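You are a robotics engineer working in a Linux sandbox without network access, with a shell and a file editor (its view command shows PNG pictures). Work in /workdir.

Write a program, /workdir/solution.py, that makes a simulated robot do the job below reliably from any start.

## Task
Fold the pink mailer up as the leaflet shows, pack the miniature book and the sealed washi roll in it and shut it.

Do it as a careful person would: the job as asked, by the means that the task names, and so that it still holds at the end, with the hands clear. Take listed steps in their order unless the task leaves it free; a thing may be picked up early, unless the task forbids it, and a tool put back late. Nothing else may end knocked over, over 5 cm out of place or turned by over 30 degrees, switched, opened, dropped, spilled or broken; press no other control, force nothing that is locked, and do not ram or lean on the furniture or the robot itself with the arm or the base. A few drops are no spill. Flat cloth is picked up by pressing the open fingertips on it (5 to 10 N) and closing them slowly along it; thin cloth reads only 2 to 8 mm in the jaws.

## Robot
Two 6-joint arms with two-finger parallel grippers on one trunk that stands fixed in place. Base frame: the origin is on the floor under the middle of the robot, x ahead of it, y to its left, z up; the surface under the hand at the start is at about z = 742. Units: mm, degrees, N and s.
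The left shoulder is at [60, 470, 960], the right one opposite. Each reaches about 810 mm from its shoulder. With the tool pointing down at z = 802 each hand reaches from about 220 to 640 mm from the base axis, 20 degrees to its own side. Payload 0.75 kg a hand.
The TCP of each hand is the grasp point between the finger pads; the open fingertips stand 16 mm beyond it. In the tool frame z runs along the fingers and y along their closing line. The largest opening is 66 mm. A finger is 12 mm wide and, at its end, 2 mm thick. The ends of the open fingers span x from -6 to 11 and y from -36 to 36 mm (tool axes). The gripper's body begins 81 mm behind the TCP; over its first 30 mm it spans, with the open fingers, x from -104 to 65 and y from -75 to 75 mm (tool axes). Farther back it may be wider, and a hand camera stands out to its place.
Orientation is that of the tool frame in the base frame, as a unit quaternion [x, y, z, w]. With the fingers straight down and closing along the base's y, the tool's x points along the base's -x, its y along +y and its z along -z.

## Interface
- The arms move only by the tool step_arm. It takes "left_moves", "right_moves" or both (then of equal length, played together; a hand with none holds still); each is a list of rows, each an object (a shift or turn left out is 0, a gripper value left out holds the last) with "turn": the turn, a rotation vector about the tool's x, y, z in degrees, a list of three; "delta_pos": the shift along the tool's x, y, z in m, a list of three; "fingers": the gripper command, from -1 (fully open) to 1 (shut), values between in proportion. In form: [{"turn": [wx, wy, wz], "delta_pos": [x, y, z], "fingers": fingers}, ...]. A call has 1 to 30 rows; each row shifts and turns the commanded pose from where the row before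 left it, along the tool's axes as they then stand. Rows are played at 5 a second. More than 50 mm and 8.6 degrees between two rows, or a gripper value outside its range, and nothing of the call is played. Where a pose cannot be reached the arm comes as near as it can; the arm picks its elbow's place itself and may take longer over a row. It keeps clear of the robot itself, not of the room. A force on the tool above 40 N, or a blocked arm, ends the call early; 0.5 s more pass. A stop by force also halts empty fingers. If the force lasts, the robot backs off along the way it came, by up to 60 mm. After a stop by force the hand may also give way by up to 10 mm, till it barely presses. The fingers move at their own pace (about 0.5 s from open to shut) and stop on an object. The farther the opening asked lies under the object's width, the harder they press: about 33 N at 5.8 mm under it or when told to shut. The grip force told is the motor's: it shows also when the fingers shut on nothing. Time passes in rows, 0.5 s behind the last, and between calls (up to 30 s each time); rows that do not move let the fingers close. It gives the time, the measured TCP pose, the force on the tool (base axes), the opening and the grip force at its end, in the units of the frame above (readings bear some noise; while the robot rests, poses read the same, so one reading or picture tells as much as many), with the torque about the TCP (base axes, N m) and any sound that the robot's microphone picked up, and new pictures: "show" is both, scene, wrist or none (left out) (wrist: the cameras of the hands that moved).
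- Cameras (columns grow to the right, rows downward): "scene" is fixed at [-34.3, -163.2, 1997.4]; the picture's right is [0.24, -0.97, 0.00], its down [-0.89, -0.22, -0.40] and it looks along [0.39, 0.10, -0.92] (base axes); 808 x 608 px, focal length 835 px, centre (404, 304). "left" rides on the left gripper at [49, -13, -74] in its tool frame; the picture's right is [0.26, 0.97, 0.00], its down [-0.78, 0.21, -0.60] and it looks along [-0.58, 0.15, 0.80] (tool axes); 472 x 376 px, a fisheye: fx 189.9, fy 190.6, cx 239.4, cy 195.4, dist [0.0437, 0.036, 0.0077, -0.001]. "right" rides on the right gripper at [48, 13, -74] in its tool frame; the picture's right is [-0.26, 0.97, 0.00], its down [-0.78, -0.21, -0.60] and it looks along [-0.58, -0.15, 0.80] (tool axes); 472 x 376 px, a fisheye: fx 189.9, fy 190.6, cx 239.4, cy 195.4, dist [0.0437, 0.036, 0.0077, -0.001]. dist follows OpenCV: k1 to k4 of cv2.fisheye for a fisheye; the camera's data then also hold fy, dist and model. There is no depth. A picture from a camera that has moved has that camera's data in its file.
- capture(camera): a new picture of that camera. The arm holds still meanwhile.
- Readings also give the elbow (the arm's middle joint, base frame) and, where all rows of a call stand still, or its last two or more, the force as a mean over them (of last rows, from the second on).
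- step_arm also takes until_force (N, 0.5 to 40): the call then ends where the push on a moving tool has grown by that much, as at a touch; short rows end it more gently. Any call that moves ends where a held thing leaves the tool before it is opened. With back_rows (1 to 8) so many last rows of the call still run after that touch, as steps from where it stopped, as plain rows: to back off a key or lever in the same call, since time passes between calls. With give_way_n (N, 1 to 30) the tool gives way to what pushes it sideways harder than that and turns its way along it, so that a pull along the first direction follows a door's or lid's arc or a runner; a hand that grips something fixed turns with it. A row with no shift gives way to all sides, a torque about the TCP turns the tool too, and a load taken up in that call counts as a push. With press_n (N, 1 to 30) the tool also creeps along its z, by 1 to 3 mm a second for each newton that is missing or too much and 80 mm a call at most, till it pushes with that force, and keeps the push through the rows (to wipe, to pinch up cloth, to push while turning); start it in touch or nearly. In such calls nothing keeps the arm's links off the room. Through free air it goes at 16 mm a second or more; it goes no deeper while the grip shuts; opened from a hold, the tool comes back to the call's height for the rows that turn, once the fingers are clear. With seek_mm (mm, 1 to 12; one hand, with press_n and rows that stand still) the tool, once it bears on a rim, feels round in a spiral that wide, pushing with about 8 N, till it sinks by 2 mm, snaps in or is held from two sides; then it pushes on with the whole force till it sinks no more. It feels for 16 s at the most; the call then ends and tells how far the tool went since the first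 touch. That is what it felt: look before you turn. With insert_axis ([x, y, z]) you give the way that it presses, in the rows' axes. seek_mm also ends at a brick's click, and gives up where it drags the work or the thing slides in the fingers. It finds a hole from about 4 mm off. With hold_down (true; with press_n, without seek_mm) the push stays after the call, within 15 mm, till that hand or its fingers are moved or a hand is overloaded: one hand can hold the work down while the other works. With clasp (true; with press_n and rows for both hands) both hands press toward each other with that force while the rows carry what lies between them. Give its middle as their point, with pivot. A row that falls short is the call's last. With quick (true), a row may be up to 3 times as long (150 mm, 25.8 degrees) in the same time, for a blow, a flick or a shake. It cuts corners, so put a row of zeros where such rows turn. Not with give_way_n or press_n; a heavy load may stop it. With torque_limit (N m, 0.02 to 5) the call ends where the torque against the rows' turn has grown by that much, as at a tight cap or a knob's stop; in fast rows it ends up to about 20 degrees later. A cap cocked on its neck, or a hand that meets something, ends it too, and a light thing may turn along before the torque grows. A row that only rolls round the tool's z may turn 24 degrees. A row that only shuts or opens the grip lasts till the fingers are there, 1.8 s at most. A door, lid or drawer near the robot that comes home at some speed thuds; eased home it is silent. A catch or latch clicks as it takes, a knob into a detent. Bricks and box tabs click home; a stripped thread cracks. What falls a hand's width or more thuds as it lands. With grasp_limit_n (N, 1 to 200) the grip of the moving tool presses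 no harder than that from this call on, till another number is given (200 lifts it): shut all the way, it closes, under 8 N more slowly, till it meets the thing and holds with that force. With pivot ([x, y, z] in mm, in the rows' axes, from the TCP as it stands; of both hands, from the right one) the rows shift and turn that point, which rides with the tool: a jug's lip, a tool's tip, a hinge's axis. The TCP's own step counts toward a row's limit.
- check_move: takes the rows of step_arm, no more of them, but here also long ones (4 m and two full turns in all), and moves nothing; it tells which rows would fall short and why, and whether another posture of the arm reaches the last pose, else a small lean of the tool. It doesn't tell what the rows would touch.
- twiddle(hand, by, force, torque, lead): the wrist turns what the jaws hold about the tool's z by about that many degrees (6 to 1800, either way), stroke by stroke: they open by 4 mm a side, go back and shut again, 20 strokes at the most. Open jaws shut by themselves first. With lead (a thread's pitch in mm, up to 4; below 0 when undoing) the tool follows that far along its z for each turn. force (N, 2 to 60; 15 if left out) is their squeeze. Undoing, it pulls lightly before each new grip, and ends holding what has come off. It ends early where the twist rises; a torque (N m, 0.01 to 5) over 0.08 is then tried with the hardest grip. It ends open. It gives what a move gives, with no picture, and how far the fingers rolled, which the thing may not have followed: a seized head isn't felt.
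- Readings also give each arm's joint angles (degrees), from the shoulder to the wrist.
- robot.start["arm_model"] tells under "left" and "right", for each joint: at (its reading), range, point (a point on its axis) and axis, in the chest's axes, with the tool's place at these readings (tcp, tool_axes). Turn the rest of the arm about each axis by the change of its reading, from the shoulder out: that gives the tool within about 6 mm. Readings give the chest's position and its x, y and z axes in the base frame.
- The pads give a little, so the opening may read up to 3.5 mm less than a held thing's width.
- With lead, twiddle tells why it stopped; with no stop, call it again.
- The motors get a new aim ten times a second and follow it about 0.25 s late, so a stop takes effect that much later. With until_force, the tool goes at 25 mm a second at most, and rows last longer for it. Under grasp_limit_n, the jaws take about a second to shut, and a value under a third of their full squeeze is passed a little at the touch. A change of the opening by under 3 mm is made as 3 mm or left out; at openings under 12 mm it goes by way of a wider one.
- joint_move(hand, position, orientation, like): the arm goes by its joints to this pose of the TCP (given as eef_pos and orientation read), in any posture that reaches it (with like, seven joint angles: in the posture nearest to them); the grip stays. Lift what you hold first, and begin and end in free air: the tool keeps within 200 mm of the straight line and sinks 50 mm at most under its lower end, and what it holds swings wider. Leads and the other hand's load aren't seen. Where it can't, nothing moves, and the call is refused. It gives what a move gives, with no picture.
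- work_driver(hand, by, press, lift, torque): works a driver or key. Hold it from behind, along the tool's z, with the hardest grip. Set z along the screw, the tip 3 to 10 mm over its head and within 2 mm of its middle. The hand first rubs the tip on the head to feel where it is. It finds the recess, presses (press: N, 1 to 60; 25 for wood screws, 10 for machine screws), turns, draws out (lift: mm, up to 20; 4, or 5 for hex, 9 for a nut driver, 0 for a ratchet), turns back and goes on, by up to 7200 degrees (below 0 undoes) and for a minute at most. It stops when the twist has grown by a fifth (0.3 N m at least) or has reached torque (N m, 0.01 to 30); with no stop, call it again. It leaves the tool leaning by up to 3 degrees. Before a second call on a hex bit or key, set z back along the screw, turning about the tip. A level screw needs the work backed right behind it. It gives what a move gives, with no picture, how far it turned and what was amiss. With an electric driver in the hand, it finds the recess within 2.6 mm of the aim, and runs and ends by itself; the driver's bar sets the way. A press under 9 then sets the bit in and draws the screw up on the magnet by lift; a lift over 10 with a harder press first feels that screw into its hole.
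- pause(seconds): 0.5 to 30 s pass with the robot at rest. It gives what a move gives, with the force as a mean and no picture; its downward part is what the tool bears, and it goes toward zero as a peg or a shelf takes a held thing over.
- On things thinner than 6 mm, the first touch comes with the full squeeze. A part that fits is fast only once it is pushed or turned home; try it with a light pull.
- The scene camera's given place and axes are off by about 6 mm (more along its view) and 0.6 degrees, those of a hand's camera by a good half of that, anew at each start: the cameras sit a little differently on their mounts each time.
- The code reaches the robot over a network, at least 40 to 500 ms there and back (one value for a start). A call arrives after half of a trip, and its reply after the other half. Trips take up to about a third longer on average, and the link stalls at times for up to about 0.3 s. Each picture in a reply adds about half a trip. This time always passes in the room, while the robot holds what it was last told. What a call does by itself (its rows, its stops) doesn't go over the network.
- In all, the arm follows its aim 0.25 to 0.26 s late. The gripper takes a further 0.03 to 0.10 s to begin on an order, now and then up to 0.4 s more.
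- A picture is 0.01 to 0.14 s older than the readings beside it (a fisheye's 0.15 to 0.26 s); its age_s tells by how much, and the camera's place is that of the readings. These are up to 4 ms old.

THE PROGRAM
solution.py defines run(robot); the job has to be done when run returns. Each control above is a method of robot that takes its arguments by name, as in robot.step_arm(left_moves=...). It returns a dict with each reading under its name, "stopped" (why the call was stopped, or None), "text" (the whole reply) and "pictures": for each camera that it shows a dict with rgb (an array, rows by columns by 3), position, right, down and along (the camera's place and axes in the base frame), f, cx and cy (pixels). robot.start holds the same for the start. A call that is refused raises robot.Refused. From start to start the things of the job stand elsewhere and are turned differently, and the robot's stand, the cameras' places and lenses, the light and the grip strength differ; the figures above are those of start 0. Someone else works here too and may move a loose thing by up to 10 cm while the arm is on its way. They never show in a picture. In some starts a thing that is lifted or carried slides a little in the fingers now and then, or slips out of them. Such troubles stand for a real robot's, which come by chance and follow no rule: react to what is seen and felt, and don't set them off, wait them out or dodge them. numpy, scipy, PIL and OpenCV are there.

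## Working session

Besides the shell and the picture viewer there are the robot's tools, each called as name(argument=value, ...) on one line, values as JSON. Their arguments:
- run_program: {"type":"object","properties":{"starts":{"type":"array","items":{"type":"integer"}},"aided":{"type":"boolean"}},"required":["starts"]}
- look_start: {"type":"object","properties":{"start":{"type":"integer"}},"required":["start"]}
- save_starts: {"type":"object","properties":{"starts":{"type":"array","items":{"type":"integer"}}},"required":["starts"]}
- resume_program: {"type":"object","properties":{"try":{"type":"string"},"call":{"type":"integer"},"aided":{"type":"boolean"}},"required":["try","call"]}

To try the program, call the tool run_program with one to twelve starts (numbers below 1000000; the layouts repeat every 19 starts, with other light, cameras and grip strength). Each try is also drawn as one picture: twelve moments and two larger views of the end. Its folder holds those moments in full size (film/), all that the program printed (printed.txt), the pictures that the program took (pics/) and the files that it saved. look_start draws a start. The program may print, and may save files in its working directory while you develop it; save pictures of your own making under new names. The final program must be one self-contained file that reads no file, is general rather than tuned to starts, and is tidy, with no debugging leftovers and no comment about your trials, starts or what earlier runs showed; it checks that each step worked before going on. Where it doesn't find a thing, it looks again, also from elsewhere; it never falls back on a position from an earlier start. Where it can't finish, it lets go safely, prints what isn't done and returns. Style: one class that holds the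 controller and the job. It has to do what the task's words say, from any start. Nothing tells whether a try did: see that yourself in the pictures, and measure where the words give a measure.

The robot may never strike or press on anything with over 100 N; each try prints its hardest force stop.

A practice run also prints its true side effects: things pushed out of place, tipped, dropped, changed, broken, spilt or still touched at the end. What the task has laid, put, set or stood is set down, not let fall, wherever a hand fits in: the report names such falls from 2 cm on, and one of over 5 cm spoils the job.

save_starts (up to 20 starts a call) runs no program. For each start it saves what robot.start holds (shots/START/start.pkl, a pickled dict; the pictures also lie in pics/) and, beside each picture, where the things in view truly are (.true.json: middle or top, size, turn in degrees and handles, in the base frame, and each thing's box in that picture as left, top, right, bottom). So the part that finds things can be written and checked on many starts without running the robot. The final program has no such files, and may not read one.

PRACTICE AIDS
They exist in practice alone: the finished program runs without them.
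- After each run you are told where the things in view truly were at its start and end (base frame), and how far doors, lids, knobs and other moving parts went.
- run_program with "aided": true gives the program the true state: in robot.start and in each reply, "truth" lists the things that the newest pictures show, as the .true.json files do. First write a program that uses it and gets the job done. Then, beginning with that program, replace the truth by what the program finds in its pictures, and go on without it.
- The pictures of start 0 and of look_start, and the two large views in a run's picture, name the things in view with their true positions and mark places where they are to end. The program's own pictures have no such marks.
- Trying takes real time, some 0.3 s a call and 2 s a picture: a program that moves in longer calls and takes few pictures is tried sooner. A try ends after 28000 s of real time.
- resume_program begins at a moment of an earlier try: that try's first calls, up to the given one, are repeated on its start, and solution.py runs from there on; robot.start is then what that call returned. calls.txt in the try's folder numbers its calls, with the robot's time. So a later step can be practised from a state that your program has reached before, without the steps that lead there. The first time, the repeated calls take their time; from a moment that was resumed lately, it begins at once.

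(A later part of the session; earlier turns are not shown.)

resume_program(try="runs/045_start10", call=246, aided=true)

```text
start 10: the program ran to its end; ended at 540 s after 21 calls; force stops 0; side effects: mailer is still touched; mailer right inner is still touched; picture: runs/049_start10/film.png
truly, at the start (base frame, mm): pink mailer middle [316.0, 61.0, 743.0], turned -92.0 degrees; miniature book middle [476.0, -193.0, 751.0], turned 166.0 degrees; pink mailer inside top [320.0, 61.0, 745.0], turned -92.0 degrees; sealed washi roll middle [553.0, 236.0, 750.0], turned -68.0 degrees; pink mailer left inner wall middle [322.0, 244.0, 743.0], turned to 0.0 degrees (shut 90.0, open 0.0); pink mailer left wall top middle [321.0, 212.0, 743.0], turned to 0.0 degrees (shut 90.0, open 0.0); pink mailer left back ear middle [402.0, 167.0, 743.0], turned to 0.0 degrees (shut 90.0, open 0.0); pink mailer left outer wall middle [320.0, 179.0, 743.0], turned to -0.0 degrees (shut 90.0, open 0.0); folded blue t-shirt middle [369.0, 420.0, 773.0], turned -89.0 degrees; pink mailer left lid wing middle [485.0, 154.0, 743.0], turned to 0.0 degrees (shut 90.0, open 0.0); pink mailer left front ear middle [238.0, 172.0, 743.0], turned to -0.0 degrees (shut 90.0, open 0.0); folded blue t-shirt middle [379.0, 424.0, 752.0], turned -91.0 degrees; pink mailer right wall top middle [311.0, -90.0, 743.0], turned to 0.0 degrees (shut 90.0, open 0.0); pink mailer right inner wall middle [310.0, -122.0, 743.0], turned to 0.0 degrees (shut 90.0, open 0.0); pink mailer right outer wall middle [312.0, -57.0, 743.0], turned to -0.0 degrees (shut 90.0, open 0.0); pink mailer right back ear middle [395.0, -50.0, 743.0], turned to 0.0 degrees (shut 90.0, open 0.0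)
truly, at the end (base frame, mm): pink mailer middle [365.0, -69.0, 743.0], turned -86.0 degrees; miniature book middle [274.0, -433.0, 749.0], turned -180.0 degrees; pink mailer inside top [369.0, -69.0, 745.0], turned -86.0 degrees; sealed washi roll middle [553.0, 236.0, 750.0], turned -68.0 degrees; pink mailer right wall top middle [371.0, -157.0, 804.0], turned to 65.9 degrees (shut 90.0, open 0.0); pink mailer right inner wall middle [370.0, -139.0, 781.0], turned to 85.4 degrees (shut 90.0, open 0.0); pink mailer right outer wall middle [372.0, -159.0, 773.0], turned to 87.4 degrees (shut 90.0, open 0.0); pink mailer right front ear middle [338.0, -157.0, 774.0], turned to 89.1 degrees (shut 90.0, open 0.0); pink mailer right back ear middle [404.0, -152.0, 773.0], turned to 89.2 degrees (shut 90.0, open 0.0); pink mailer left outer wall middle [357.0, 49.0, 744.0], turned to 0.8 degrees (shut 90.0, open 0.0); pink mailer left front ear middle [296.0, 34.0, 771.0], turned to -13.7 degrees (shut 90.0, open 0.0); pink mailer front wall middle [309.0, -73.0, 773.0], turned to 84.6 degrees (shut 90.0, open 0.0); pink mailer left wall top middle [355.0, 81.0, 744.0], turned to -0.2 degrees (shut 90.0, open 0.0); pink mailer left back ear middle [421.0, 42.0, 771.0], turned to -18.9 degrees (shut 90.0, open 0.0); pink mailer right lid wing middle [434.0, -163.0, 855.0], turned to 1.3 degrees (shut 90.0, open 0.0); pink mailer back wall middle [421.0, -65.0, 773.0], turned to 85.4 degrees (shut 90.0, open 0.0)
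truly, parts that move: pink mailer left inner wall turns from 90 (shut) to 0 (open) degrees: 0 at the start, 0 to 11.9 on the way, 11.9 at the end; pink mailer left wall top turns from 90 (shut) to 0 (open) degrees: 0 at the start, -0.2 to 0 on the way, -0.2 at the end; pink mailer left back ear turns from 90 (shut) to 0 (open) degrees: 0 at the start, -18.9 to 0 on the way, -18.9 at the end; pink mailer left outer wall turns from 90 (shut) to 0 (open) degrees: -0 at the start, -0 to 1 on the way, 0.8 at the end; pink mailer left lid wing turns from 90 (shut) to 0 (open) degrees: 0 at the start, 0 to 0.3 on the way, 0.3 at the end; pink mailer left front ear turns from 90 (shut) to 0 (open) degrees: -0 at the start, -13.7 to -0 on the way, -13.7 at the end; pink mailer right wall top turns from 90 (shut) to 0 (open) degrees: 0 at the start, 0 to 88.5 on the way, 65.9 at the end; pink mailer right inner wall turns from 90 (shut) to 0 (open) degrees: 0 at the start, 0 to 112.3 on the way, 85.4 at the end
RESUME topped 0.1
MARK over call 250
  (251) 55 [  29.1 -128.    71.1] [ -26.2 -130.6   42.4] op 62.4 F [ -6 -10   8] Rwalltop=56 Rinner=42 Router=56 Rfrontear=89 Rbackear=89 front=85 back=86 @363,-71,743 y3 t0
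  (252) 72 [ 28.  -96.7  78.6] [ -25.9 -108.    49.8] op 62.2 F [-2 -4  2] Rwalltop=52 Rinner=42 Router=80 Rfrontear=89 Rbackear=89 front=85 back=86 @363,-71,743 y3 t0
  (253) 90 [ 26.3 -72.6  76.8] [-25.7 -96.9  50.9] op 63.0 F [ -4 -11   4] Rwalltop=52 Rinner=42 Router=91 Rfrontear=102 Rbackear=105 front=85 back=86 @363,-71,743 y3 t0
  (254) (92.5, 52, 50, 40, 24) [ 12.8 -54.6  62. ] [-17.4 -93.9  49.1] op 51.2 F [-5 -9  3] Rwalltop=57 Rinner=43 Router=91 Rfrontear=103 Rbackear=107 front=85 back=86 @364,-71,743 y4 t0
  (255) (89.5, 50, 44, 0, 15) [ -1.1 -44.9  48.2] [ -1.4 -88.8  48.4] op 43.9 F [-3 -6  2] Rinner=50 Rwalltop=66 Router=91 Rfrontear=99 Rbackear=102 front=85 back=86 @364,-70,743 y4 t0
  (256) (89.5, 36, 36, 0, 10) [  2.  -54.3  37.7] [  1.8 -88.9  37.8] op 34.6 F [-3 -7  3] Rwalltop=76 Rinner=60 Router=91 Rfrontear=97 Rbackear=99 front=85 back=86 @364,-70,743 y4 t0
STOPPED stopped in row 3 (right hand): the held thing left the tool; the commanded pose is now the measured one
  (259) (89.5, 28, 24, 0, 8) [  2.4 -65.9  30.3] [  2.3 -89.2  30.3] op 23.3 F [ 3 -2 -1] Rinner=70 Rwalltop=87 Router=90 Rfrontear=90 Rbackear=90 front=85 back=86 @365,-70,743 y4 t0
  (260) op13 [  3.  -73.5  34.2] [  3.1 -88.6  34. ] op 15.1 F [ 3  3 -5] Rinner=89 Rwalltop=80 Router=89 Rfrontear=89 Rbackear=89 front=85 back=86 @365,-70,745 y4 t1
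STOPPED stopped in row 3 (right hand): the held thing left the tool; the commanded pose is now the measured one
STOPPED stopped in row 1 (right hand): the held thing left the tool; the commanded pose is now the measured one
  (264) op9 [  3.5 -77.8  33.5] [  3.5 -88.1  33.5] op 10.3 F [-1 -2  4] Rwalltop=69 Rinner=108 Router=90 Rfrontear=90 Rbackear=90 front=85 back=86 @365,-69,743 y4 t0
  (265) op5 [  3.6 -79.5  33.4] [  3.6 -87.9  33.3] op 8.4 F [ 0 -1  8] Rwalltop=69 Rinner=111 Router=90 Rfrontear=90 Rbackear=90 front=85 back=86 @365,-69,743 y4 t0
MARK pinch call 266
  (267) open [  1.  -63.5  33.4] [  0.9 -99.2  33. ] op 35.7 F [-1  0  2] Rwalltop=66 Rinner=85 Router=87 Rfrontear=89 Rbackear=89 front=85 back=85 @365,-69,743 y4 t0
```

```bash
cd /workdir && ls && wc -l dev/*.py solution.py
```

```text
dev
dry.py
marks
pics
runs
shots
solution.py
start0
tmp
   27 dev/cam.py
  519 dev/core.py
   88 dev/design.py
   66 dev/fit.py
  110 dev/harness.py
  269 dev/job.py
   39 dev/kin.py
   21 dev/plot.py
   26 solution.py
 1165 total
```

```bash
cd /workdir && cat dev/core.py
```

```text
import re, numpy as np, cv2
from scipy.spatial.transform import Rotation

HANDS = ('left', 'right')
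SIDE = {'left': 1, 'right': -1}
JOINTS = [0, 1, 3, 4, 5, 6]
TABLE = 742.0
CARD = 2.6
OPEN = 66.0
TIP = np.array([2.5, 0.0, 16.0])
UP = np.array([0.0, 0.0, 1.0])
STIFFNESS = np.array([1.25, 4.7, 4.3, 1.1, 2.1, 1.0])


def sin(degrees):
    return np.sin(np.radians(degrees))


def cos(degrees):
    return np.cos(np.radians(degrees))


def unit(v):
    v = np.asarray(v, float)
    return v / np.linalg.norm(v)


def turn(vector):
    """Rotation matrix of a rotation vector in degrees."""
    return cv2.Rodrigues(np.radians(np.asarray(vector, float)))[0]


def angles_of(matrix):
    """Rotation vector of a rotation matrix, in degrees."""
    return Rotation.from_matrix(matrix).as_rotvec(degrees=True)


def frame(axes=np.eye(3), origin=(0, 0, 0)):
    pose = np.eye(4)
    pose[:3, :3], pose[:3, 3] = axes, origin
    return pose


def inverse(pose):
    return frame(pose[:3, :3].T, -pose[:3, :3].T @ pose[:3, 3])


def carry(pose, points):
    return np.asarray(points, float) @ pose[:3, :3].T + pose[:3, 3]


def nudge(pose, by):
    """The pose shifted by by[:3] and turned about its own origin by by[3:]."""
    return frame(turn(by[3:6]) @ pose[:3, :3], pose[:3, 3] + by[:3])


def gap(pose, origin):
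    """The six numbers that nudge origin onto pose."""
    return np.r_[pose[:3, 3] - origin[:3, 3], angles_of(pose[:3, :3] @ origin[:3, :3].T)]


def aim(point, along, camera_side, at=TIP):
    """Tool pose with the tool's point `at` on `point` and the fingers pointing `along`."""
    z = unit(along)
    x = unit(np.asarray(camera_side, float) - z * np.dot(camera_side, z))
    axes = np.array([x, np.cross(z, x), z]).T
    return frame(axes, np.asarray(point, float) - axes @ at)


def finger(point, back, face, opening, camera_side):
    """Waypoint with one fingertip on `point`, its flat side toward `face`, and the hand lying toward `back`."""
    across = np.cross(face, back)
    across = across * np.sign(np.dot(across, camera_side))
    pose = aim(point, -np.asarray(back, float), across)
    pose[:3, 3] += pose[:3, 1] * np.sign(pose[:3, 1] @ face) * opening / 2
    return spot(pose, opening)


def sample(image, pixels):
    flat = pixels.reshape(-1, 1, 2).astype(np.float32)
    parts = [cv2.remap(image, flat[i:i + 30000], None, cv2.INTER_LINEAR) for i in range(0, len(flat), 30000)]
    return np.concatenate(parts).reshape(pixels.shape[:-1] + image.shape[2:]) if parts else np.zeros(pixels.shape[:-1] + image.shape[2:])


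def lens(picture, points):
    """Pixels of points given in the camera's own axes."""
    focal = np.array([picture['f'], picture.get('fy', picture['f'])])
    centre = np.array([picture['cx'], picture['cy']]) - 0.5
    if picture.get('model') != 'fisheye':
        return points[..., :2] / np.maximum(points[..., 2:], 1) * focal + centre
    radius = np.hypot(points[..., 0], points[..., 1]) + 1e-9
    angle = np.arctan2(radius, points[..., 2])
    bent = angle * np.polyval(np.r_[np.array(picture['dist'])[::-1], 1], np.minimum(angle ** 2, 2.5))
    return points[..., :2] * (bent / radius)[..., None] * focal + centre


def mirrored(half):
    return half + [(u, -v) for u, v in half[::-1]]


# name: (parent, a point of the crease, the way from the crease to the free edge, outline), all on the flat blank
PANELS = {
    'base': (None, None, None, mirrored([(-54, 88), (54, 88)])),
    'front': ('base', (-54, 0), (-1, 0), mirrored([(-102.5, 1), (-104, 5.5), (-107.5, 8.8), (-112.5, 10), (-112.5, 85), (-54, 85)])),
    'back': ('base', (54, 0), (1, 0), mirrored([(54, 85), (113, 85)])),
    'lid': ('back', (113, 0), (1, 0), mirrored([(113, 77), (217.6, 77)])),
    'tuck': ('lid', (217.6, 0), (1, 0), mirrored([(217.6, 73), (251, 73), (261, 70.5), (269, 63), (271.5, 53)]))}
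for _hand, _s in SIDE.items():
    _ear = [(56, 85), (56, 132), (59, 135), (96, 135), (110, 110), (111, 85)]
    for _name, _parent, _outline in (
            ('front ear', 'front', [(-u, v) for u, v in _ear]), ('back ear', 'back', _ear),
            ('wing', 'lid', [(114, 77), (117, 88), (124, 100), (134, 111), (161, 127), (195, 127), (212, 77)]),
            ('outer', 'base', [(-53, 88), (-53, 147.2), (53, 147.2), (53, 88)]),
            ('top', _hand + ' outer', [(-50, 147.2), (-50, 154.1), (50, 154.1), (50, 147.2)]),
            ('inner', _hand + ' top', [(-50, 154.1), (-47, 211), (47, 211), (50, 154.1)])):
        PANELS[_hand + ' ' + _name] = (_parent, (0, _s * _outline[0][1]), (0, _s), [(u, _s * v) for u, v in _outline])
SLOT = {'scene': 3, 'left': 9, 'right': 21, **{name: 32 + k for k, name in enumerate(PANELS) if k}}


def along_edges(polygon, step=5.0, trim=2.0):
    """Points along an outline and the outward normals there."""
    polygon = np.array(polygon, float)
    following = np.roll(polygon, -1, 0)
    sense = np.sign((polygon[:, 0] * following[:, 1] - polygon[:, 1] * following[:, 0]).sum())
    points, normals = [], []
    for a, b in zip(polygon, following):
        length = np.linalg.norm(b - a)
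        if length > 2 * trim + 1:
            count = max(1, int((length - 2 * trim) / step))
            for t in trim + (np.arange(count) + 0.5) * (length - 2 * trim) / count:
                points.append(np.r_[a + (b - a) * t / length, CARD / 2])
                normals.append(np.cross(np.r_[(b - a) / length, 0], UP) * sense)
    return np.array(points), np.array(normals)


def spin(point, vector):
    """The motion that turns about a point by a rotation vector in degrees."""
    return frame(origin=point) @ frame(turn(vector)) @ frame(origin=-np.asarray(point, float))


def shifted(waypoint, by):
    return (frame(origin=by) @ waypoint[0], *waypoint[1:])


def drawn_back(waypoint, by):
    return (waypoint[0] @ frame(origin=[0, 0, -by]), *waypoint[1:])


def bearing(waypoint, force):
    return spot(*waypoint[:2], -UP * force)


def leaning(point, azimuth, elevation, roll, opening=0.0):
    """Waypoint with the fingertips on `point` and the hand lying toward a direction; at roll 0 its camera is on top."""
    back = np.array([cos(elevation) * cos(azimuth), cos(elevation) * sin(azimuth), sin(elevation)])
    return spot(aim(point, -back, turn(back * roll) @ [-cos(azimuth) * back[2], -sin(azimuth) * back[2], cos(elevation)]), opening)


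def spot(pose, opening=0.0, push=(0, 0, 0)):
    """A waypoint: the tool's pose, the opening of the jaws and the force with which the tool bears."""
    return pose, float(opening), np.array(push, float)


class Core:
    def __init__(self, robot):
        self.robot = robot
        self.now = robot.start
        self.chain = {}
        chest = np.round(robot.start['chest position'])
        for hand in HANDS:
            model = robot.start['arm_model'][hand]
            self.chain[hand] = dict(
                zero=np.array(model['at'])[JOINTS], limits=np.array(model['range'])[JOINTS],
                points=np.array(model['point'])[JOINTS] + chest,
                axes=np.array([unit(a) for a in np.array(model['axis'])[JOINTS]]),
                tool=frame(Rotation.from_matrix(np.array(model['tool_axes']).T).as_matrix(), np.array(model['tcp']) + chest))
        self.state = np.zeros(49)
        self.spread = np.diag(np.r_[40, 40, 5, [6] * 3, [0.6] * 3, ([0.6, 0.4, 0.6, 2, 2, 2] + [2.5] * 3 + [0.35] * 3) * 2, [0.2] * 16] ** 2)
        self.command, self.goal, self.plan, self.drift = {}, {}, {}, {}
        self.lag = {h: np.r_[np.zeros(6), 0.9, 0.3, 0.2, 0.65, 0.37, 0.2, 0.15, 0.2] for h in HANDS}
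        self.lag_spread = {h: np.diag(np.r_[[0.1] * 6, 0.5, 0.3, 0.07, 0.15, 0.1, 0.07, 0.07, 0.07] ** 2) for h in HANDS}
        self.opening = {h: OPEN for h in HANDS}
        self.push, self.strain = {h: np.zeros(3) for h in HANDS}, {h: np.zeros(6) for h in HANDS}

    # ---- kinematics
    def forward(self, hand, joints):
        """Tool pose, its Jacobian (mm and degrees per degree) and the joints' places."""
        chain = self.chain[hand]
        pose, axes, points = np.eye(4), [], []
        for axis, point, angle in zip(chain['axes'], chain['points'], joints - chain['zero']):
            axes.append(pose[:3, :3] @ axis)
            points.append(carry(pose, point))
            spin = turn(axis * angle)
            pose = pose @ frame(spin, point - spin @ point)
        pose = pose @ chain['tool']
        axes, points = np.array(axes), np.array(points)
        return pose, np.vstack([np.radians(np.cross(axes, pose[:3, 3] - points)).T, axes.T]), points

    def solve(self, hand, target, joints):
        """Joint angles near the given ones that bring the tool to the target, and what is missing."""
        weight = np.array([1, 1, 1, 3, 3, 3.0])
        limits = self.chain[hand]['limits']
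        for _ in range(50):
            pose, jacobian, _ = self.forward(hand, joints)
            miss = gap(target, pose) * weight
            if np.abs(miss).max() < 0.02:
                break
            jacobian = jacobian * weight[:, None]
            step = np.linalg.solve(jacobian.T @ jacobian + 0.01 * np.eye(6), jacobian.T @ miss)
            joints = np.clip(joints + step / max(1, np.abs(step).max() / 20), limits[:, 0], limits[:, 1])
        return joints, np.abs(miss).max()

    def posture(self, hand, target):
        """The joint angles for a pose with the wrist bent its usual way, or None."""
        wrist = carry(target, [0, 0, -200])
        swivel = np.degrees(np.arctan2(470 - SIDE[hand] * wrist[1], wrist[0] - 60))
        for twist in (0, 90, -90):
            for roll in (0, 120, -120):
                joints, miss = self.solve(hand, target, np.array([swivel, 25, 100, twist, 60, roll], float))
                if miss < 0.5 and joints[4] > 0:
                    return joints

    def offsets(self, hand, state=None):
        return (self.state if state is None else state)[SLOT[hand]:SLOT[hand] + 6]

    def read_joints(self, hand, reply=None):
        return np.array((reply or self.now)[hand + '_joint angles'])[JOINTS]

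    def read_pose(self, hand, reply=None):
        reply = reply or self.now
        return frame(Rotation.from_quat(reply[hand + '_orientation']).as_matrix(), reply[hand + '_eef_pos'])

    def true_pose(self, hand, state=None, reply=None):
        joints = self.read_joints(hand, reply)
        fix = self.forward(hand, joints + self.offsets(hand, state))[0] @ inverse(self.forward(hand, joints)[0])
        return fix @ self.read_pose(hand, reply)

    def box(self, state=None):
        state = self.state if state is None else state
        return frame(turn([0, 0, state[2]]), [state[0], state[1], TABLE])

    def tip(self, hand, at=TIP):
        return carry(inverse(self.box()) @ self.true_pose(hand), at)

    # ---- motion
    def lag_terms(self, hand, joints, drift):
        pose, jacobian, points = self.forward(hand, joints)
        load = [np.linalg.norm((points[4] + points[2] - 2 * points[1])[:2]) / 720, np.linalg.norm((points[4] - points[2])[:2]) / 320]
        terms = np.hstack([np.eye(6), np.eye(6)[:, 1:3] * load, -np.diag(drift)])
        return pose, jacobian, terms

    def anchor(self, hand, target):
        """Go by the joints to a pose in free air; this also fixes the commanded pose."""
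        like = [SIDE[hand] * 0 + 30, 10, 0, 95, 0, 75, 30]
        before = self.read_joints(hand)
        self.now = self.robot.joint_move(hand=hand, position=target[:3, 3].tolist(), like=like,
                                         orientation=Rotation.from_matrix(target[:3, :3]).as_quat().tolist())
        self.command[hand] = target
        self.plan[hand] = self.read_joints(hand)
        self.drift[hand] = np.clip((self.plan[hand] - before) / 2, -1, 1)
        self.goal[hand] = self.true_pose(hand)

    def row(self, hand, goal, opening, push):
        """One row of step_arm: the goal, plus what the soft joints lose to the push, to sag and to friction."""
        joints, miss = self.solve(hand, goal, self.plan[hand] + self.offsets(hand))
        if miss > 2:
            raise RuntimeError(f'OUT OF REACH {hand} {goal[:3, 3].round()} {miss:.1f} {joints.round()}')
        joints = joints - self.offsets(hand)
        jacobian = self.forward(hand, joints)[1]
        strain = np.degrees(jacobian[:3]).T @ push / 1000 / STIFFNESS
        self.drift[hand] = np.clip(self.drift[hand] + (joints + strain - self.plan[hand] - self.strain[hand]) / 0.1, -1, 1)
        self.plan[hand], self.goal[hand], self.strain[hand] = joints, goal, strain
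        self.push[hand], self.opening[hand] = push, opening
        pose, jacobian, terms = self.lag_terms(hand, joints, self.drift[hand])
        command = nudge(pose, jacobian @ (strain - terms @ self.lag[hand]))
        step = inverse(self.command[hand]) @ command
        self.command[hand] = command
        self.audit()
        return {'delta_pos': (step[:3, 3] / 1000).tolist(), 'turn': angles_of(step[:3, :3]).tolist(), 'fingers': self.fingers(hand)}

    def fingers(self, hand):
        return float(np.clip(1 - 2 * self.opening[hand] / OPEN, -1, 1))

    def move(self, speed=25.0, rest=0, free=False, show='none', squeeze=None, again=3, **ways):
        """Lead the hands through their waypoints (in the box's frame), speed in mm a row."""
        box = self.box()
        ways = {h: way if isinstance(way, list) else [way] for h, way in ways.items()}
        rows, ends = {h: [] for h in ways}, []
        for leg in range(max(map(len, ways.values()))):
            legs, count = {}, 1
            for hand, way in ways.items():
                pose, opening, push = way[min(leg, len(way) - 1)]
                tip = self.goal[hand] @ frame(origin=TIP)
                span = gap(box @ pose @ frame(origin=TIP), tip)
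                push = box[:3, :3] @ push - self.push[hand]
                legs[hand] = tip, span, self.opening[hand], opening - self.opening[hand], self.push[hand], push
                count = max(count, np.linalg.norm(span[:3]) / speed, np.linalg.norm(span[3:]) / min(6.0, 1.5 + speed / 4), np.linalg.norm(push) / 5)
            count = int(np.ceil(count - 1e-6))
            for share in np.arange(1, count + 1) / count:
                for hand, (tip, span, opening, wider, push, harder) in legs.items():
                    rows[hand].append(self.row(hand, nudge(tip, span * share) @ frame(origin=-TIP), opening + wider * share, push + harder * share))
            ends.append(len(rows[hand]))
        for hand in ways:
            rows[hand] += [{'fingers': self.fingers(hand)}] * rest
        total = len(next(iter(rows.values())))
        for first in range(0, total, 30):
            last = first + 30 >= total
            self.now = self.robot.step_arm(show=show if last else 'none', **({'grasp_limit_n': squeeze} if squeeze else {}),
                                           **{h + '_moves': r[first:first + 30] for h, r in rows.items()})
            trouble = self.now['stopped'] or [v for k, v in self.now.items() if 'out of reach' in k]
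            if trouble:
                print('STOPPED', trouble)
                self.recover(ways)
                if again and 'left the tool' in str(trouble):
                    leg = np.searchsorted(ends, first + int(re.search(r'row (\d+)|$', trouble).group(1) or 30))
                    return self.move(speed, rest, free, show, squeeze, again - 1, **{h: way[min(leg, len(way) - 1):] for h, way in ways.items()})
                raise RuntimeError(trouble)
        if free:
            for hand in ways:
                self.learn_lag(hand)

    def swing(self, hand, waypoint):
        """Waypoints that take the fingertips straight to a waypoint, with the hand turning as its joints allow."""
        box = self.box()
        end = self.posture(hand, box @ waypoint[0])
        if end is None:
            raise RuntimeError(f'NO POSTURE {hand} {waypoint[0][:3, 3].round()}')
        start, first, last = self.plan[hand] + self.offsets(hand), carry(self.goal[hand], TIP), carry(box @ waypoint[0], TIP)
        steps = int(np.ceil(np.abs(end - start).max() / 22 + 0.1))
        way = []
        for share in np.arange(1, steps + 1) / steps:
            axes = self.forward(hand, start + (end - start) * share)[0][:3, :3]
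            way.append(spot(inverse(box) @ frame(axes, first + (last - first) * share - axes @ TIP), waypoint[1]))
        return way

    def travel(self, hand, waypoint):
        self.move(speed=40, **{hand: self.swing(hand, waypoint)})

    def recover(self, moved):
        """After a stop both arms' commands are where they stand; a hand that was holding the box bears on it again."""
        holders = {h: spot(*self.here(h)[:2], self.box()[:3, :3].T @ self.push[h]) for h in HANDS if h not in moved and self.push[h].any()}
        for hand in HANDS:
            self.command[hand], self.goal[hand], self.plan[hand] = self.read_pose(hand), self.true_pose(hand), self.read_joints(hand)
            self.push[hand], self.strain[hand] = np.zeros(3), np.zeros(6)
            if hand in moved:
                self.opening[hand] = min(self.now[hand + '_opening'], OPEN)
        if holders:
            self.move(speed=3, **holders)

    def jaws(self, hand, opening, squeeze=None, rows=2):
        self.opening[hand] = opening
        self.now = self.robot.step_arm(**{hand + '_moves': [{'fingers': self.fingers(hand)}] * rows}, **({'grasp_limit_n': squeeze} if squeeze else {}))
        if self.now['stopped']:
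            self.recover([hand])
            raise RuntimeError(self.now['stopped'])
        return self.now[hand + '_opening']

    def audit(self):
        pass

    def feel(self, hand, waypoint, push):
        """Go to a waypoint just within something, with a push; gives the waypoint at which the hand was stopped."""
        self.move(speed=4, rest=2, **{hand: spot(*waypoint[:2], push)})
        way = unit(push)
        return shifted(waypoint, way * ((self.tip(hand) - carry(waypoint[0], TIP)) @ way))

    def land(self, hand, waypoint):
        """Come down onto the surface at a waypoint; gives the waypoint at the height where it was felt."""
        self.move(**{hand: shifted(waypoint, UP * 22)})
        self.move(speed=5, free=True, rest=1, **{hand: shifted(waypoint, UP * 7)})
        return self.feel(hand, shifted(waypoint, -UP * 2), -UP * 4)

    def press(self, hand, waypoint, force):
        """Come down on the card at a waypoint and bear on it with about that force."""
        self.move(speed=3, rest=1, **{hand: bearing(self.land(hand, waypoint), force)})

    def here(self, hand):
        return spot(inverse(self.box()) @ self.goal[hand], self.opening[hand])

    def rise(self, hand, height):
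        """Stop bearing and lift the hand."""
        self.move(speed=6, **{hand: [self.here(hand), shifted(self.here(hand), UP * 6)]})
        self.move(**{hand: shifted(self.here(hand), UP * height)})

    def learn_lag(self, hand):
        _, jacobian, terms = self.lag_terms(hand, self.plan[hand], self.drift[hand])
        sees = jacobian @ terms
        miss = gap(self.read_pose(hand), self.command[hand]) - sees @ self.lag[hand]
        spread = self.lag_spread[hand] + np.diag(np.r_[[0.03] * 6, np.zeros(8)] ** 2)
        noise = jacobian @ jacobian.T * 0.15 ** 2 + np.diag([0.3] * 3 + [0.1] * 3) ** 2
        gain = spread @ sees.T @ np.linalg.inv(sees @ spread @ sees.T + noise)
        self.lag[hand] = self.lag[hand] + gain @ miss
        self.lag_spread[hand] = spread - gain @ sees @ spread

    # ---- vision
    def view(self, name, reply=None):
        picture = dict((reply or self.robot.capture(camera=name))['pictures'][name])
        rgb = picture['rgb'].astype(np.float32)
        light = rgb.mean(2)
        red = cv2.GaussianBlur((rgb[..., 0] - rgb[..., 1]) / (3 * light + 30), (0, 0), 1.5)
        light = cv2.GaussianBlur(light, (0, 0), 1.0)
        axes = Rotation.from_matrix(np.array([picture[k] for k in ('right', 'down', 'along')]).T).as_matrix()
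        picture.update(name=name, reply=self.now, given=frame(axes, picture['position']), contrast=rgb[..., 0] - rgb[..., 1],
                       pink=((red > 0.05) & (light > 70)).astype(np.float32),
                       mat=((red < -0.06) & (light > 25)).astype(np.float32))
        return picture

    def camera(self, view, state=None):
        state = self.state if state is None else state
        name, slot = view['name'], SLOT[view['name']]
        if name == 'scene':
            return nudge(view['given'], state[slot:slot + 6])
        mount = nudge(inverse(self.read_pose(name, view['reply'])) @ view['given'], state[slot + 6:slot + 12])
        return self.true_pose(name, state, view['reply']) @ mount

    def project(self, view, points, state=None):
        return lens(view, carry(inverse(self.camera(view, state)), points))

    def panels(self, state=None):
        """The motion that takes each panel from the flat blank to where it is, in the box's frame."""
        state = self.state if state is None else state
        poses = {}
        for name, (parent, crease, out, _) in PANELS.items():
            poses[name] = poses[parent] @ spin([*crease, CARD / 2], np.array([out[1], -out[0], 0]) * state[SLOT[name]]) if parent else np.eye(4)
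        return poses

    def panel(self, name, angle):
        state = self.state.copy()
        state[SLOT[name]] = angle
        return self.panels(state)[name]

    def find_blank(self, view):
        cell = 4.0
        xs, ys = np.arange(-50, 900, cell), np.arange(-650, 650, cell)
        pixels = self.project(view, np.stack(np.broadcast_arrays(xs[:, None], ys[None], TABLE), -1))
        chart = sample(view['pink'], pixels) - sample(view['mat'], pixels)
        best = (-1e9,)
        for yaw in range(-60, 61, 2):
            shape = np.zeros((161, 161), np.uint8)
            for *_, outline in PANELS.values():
                corners = np.array(outline) @ turn([0, 0, yaw])[:2, :2].T / cell + 80
                cv2.fillPoly(shape, [np.round(corners[:, ::-1] * 16).astype(np.int32)], 1, shift=4)
            mask = 2.0 * shape - cv2.dilate(shape, np.ones((9, 9), np.uint8))
            score = cv2.matchTemplate(chart, mask.astype(np.float32), cv2.TM_CCORR) / np.abs(mask).sum()
            i, j = np.unravel_index(score.argmax(), score.shape)
            best = max(best, (score[i, j], xs[i + 80], ys[j + 80], yaw))
        return best

    def fit_blank(self, view, windows):
        edges = [along_edges(panel[3]) for panel in PANELS.values()]
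        owner = np.concatenate([[k] * len(e[0]) for k, e in enumerate(edges)])
        middle, outward = (np.vstack(part) for part in zip(*edges))

        def place(points, which, state):
            poses = np.array(list(self.panels(state).values()))[which]
            return self.project(view, carry(self.box(state), np.einsum('nij,nj->ni', poses[:, :3, :3], points) + poses[:, :3, 3]), state)

        prior, state, known = self.state, self.state.copy(), np.linalg.inv(self.spread)
        for window in windows:
            pixels = place(middle, owner, state)
            tangent = place(middle + np.cross(UP, outward) * 0.5, owner, state) - pixels
            normal = tangent[:, ::-1] * [1, -1] / (np.linalg.norm(tangent, axis=1, keepdims=True) + 1e-9)
            normal *= np.sign(((place(middle + outward * 0.5, owner, state) - pixels) * normal).sum(1))[:, None]
            points = middle + UP * CARD / 2 * np.sign(((place(middle + UP, owner, state) - pixels) * normal).sum(1))[:, None]
            cover = np.zeros(view['pink'].shape, np.float32)
            for k in range(len(edges)):
                cv2.fillPoly(cover, [np.round(pixels[owner == k] * 16).astype(np.int32)], 1, shift=4)
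            pixels = place(points, owner, state)
            clear = sample(cover, pixels[:, None] + normal[:, None] * np.array([[2], [4], [6]])).max(1) < 0.5
            steps = np.arange(-window - 3, window + 3.1, 0.5)
            line = pixels[:, None] + normal[:, None] * steps[:, None]
            contrast, pink, mat = (sample(view[k], line) for k in ('contrast', 'pink', 'mat'))
            steps = steps[6:-6]
            strength = (contrast[:, 4:-8] - contrast[:, 8:-4]) * (pink[:, :-12] > 0.5) * (mat[:, 12:] > 0.5) * (1 - 0.3 * np.abs(steps) / window)
            index = np.clip(strength.argmax(1), 1, len(steps) - 2)
            a, b, c = (strength[np.arange(len(index)), index + k] for k in (-1, 0, 1))
            shift = steps[index] + 0.5 * np.clip((a - c) / (2 * (a - 2 * b + c) - 1e-9), -0.5, 0.5)
            seen = (b > 15) & clear
            found = (pixels + normal * shift[:, None])[seen]
            miss = lambda s: ((place(points[seen], owner[seen], s) - found) * normal[seen]).sum(1)
            error = miss(state)
            slope = np.array([(miss(state + d) - error) / 0.01 for d in np.eye(len(state)) * 0.01]).T
            step = np.zeros(len(state))
            for _ in range(3):
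                weight = 1 / (1 + ((error + slope @ step) / (window / 4)) ** 2) / 1.5 ** 2
                info = known + slope.T @ (slope * weight[:, None])
                step = -np.linalg.solve(info, slope.T @ (weight * error) + known @ (state - prior))
            state = state + step
        self.state, self.spread = state, np.linalg.inv(info)
        return int(seen.sum()), round(float(np.median(np.abs(error + slope @ step))), 2)

    def doubt(self, shift=0.0, yaw=0.0, **creases):
        """Allow for a slip of the box, and set creases to (angle, how far off it may be)."""
        self.spread[:3, :3] += np.diag([shift, shift, yaw]) ** 2
        for name, (angle, spread) in creases.items():
            k = SLOT[name]
            self.spread[k], self.spread[:, k] = 0, 0
            self.state[k], self.spread[k, k] = angle, spread ** 2

    def calibrate(self):
        for hand in HANDS:
            self.anchor(hand, aim([330, 420 * SIDE[hand], 960], -UP, [-1, 0, 0]))
        scene = self.view('scene')
        score, *self.state[:3] = self.find_blank(scene)
        print('blank', round(float(score), 2), self.state[:3], self.fit_blank(scene, (6, 3, 2)))
        stations = [((60, 150, 170), (0.1, -0.3), (0, -1)), ((130, 130, 100), (0, 0), (0.3, -1)), ((60, 130, 90), (0.1, -0.7), (0.1, -1)),
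                    ((-30, 120, 90), (0.6, -0.2), (-1, 0.3)), ((20, 140, 100), (-0.2, -0.1), (-1, -0.7)), ((90, 120, 130), (0.3, -0.4), (-1, -0.2))]
        report = []
        for k, (place, lean, side) in enumerate(stations):
            ways = {}
            for hand in HANDS:
                m = np.array([1, SIDE[hand], 1])
                back = self.box()[:3, :3].T
                ways[hand] = spot(aim(m * place, back @ (m * [*lean, -1]), back @ (m * [*side, 0])), OPEN)
            self.move(rest=2, free=True, show='wrist', **ways)
            for hand in HANDS:
                miss = gap(self.true_pose(hand), self.goal[hand])[:3].round(1)
                report.append(self.fit_blank(self.view(hand, self.now), (24, 12, 6, 3, 2) if k < 2 else (8, 4, 2)))
        print(report)
```

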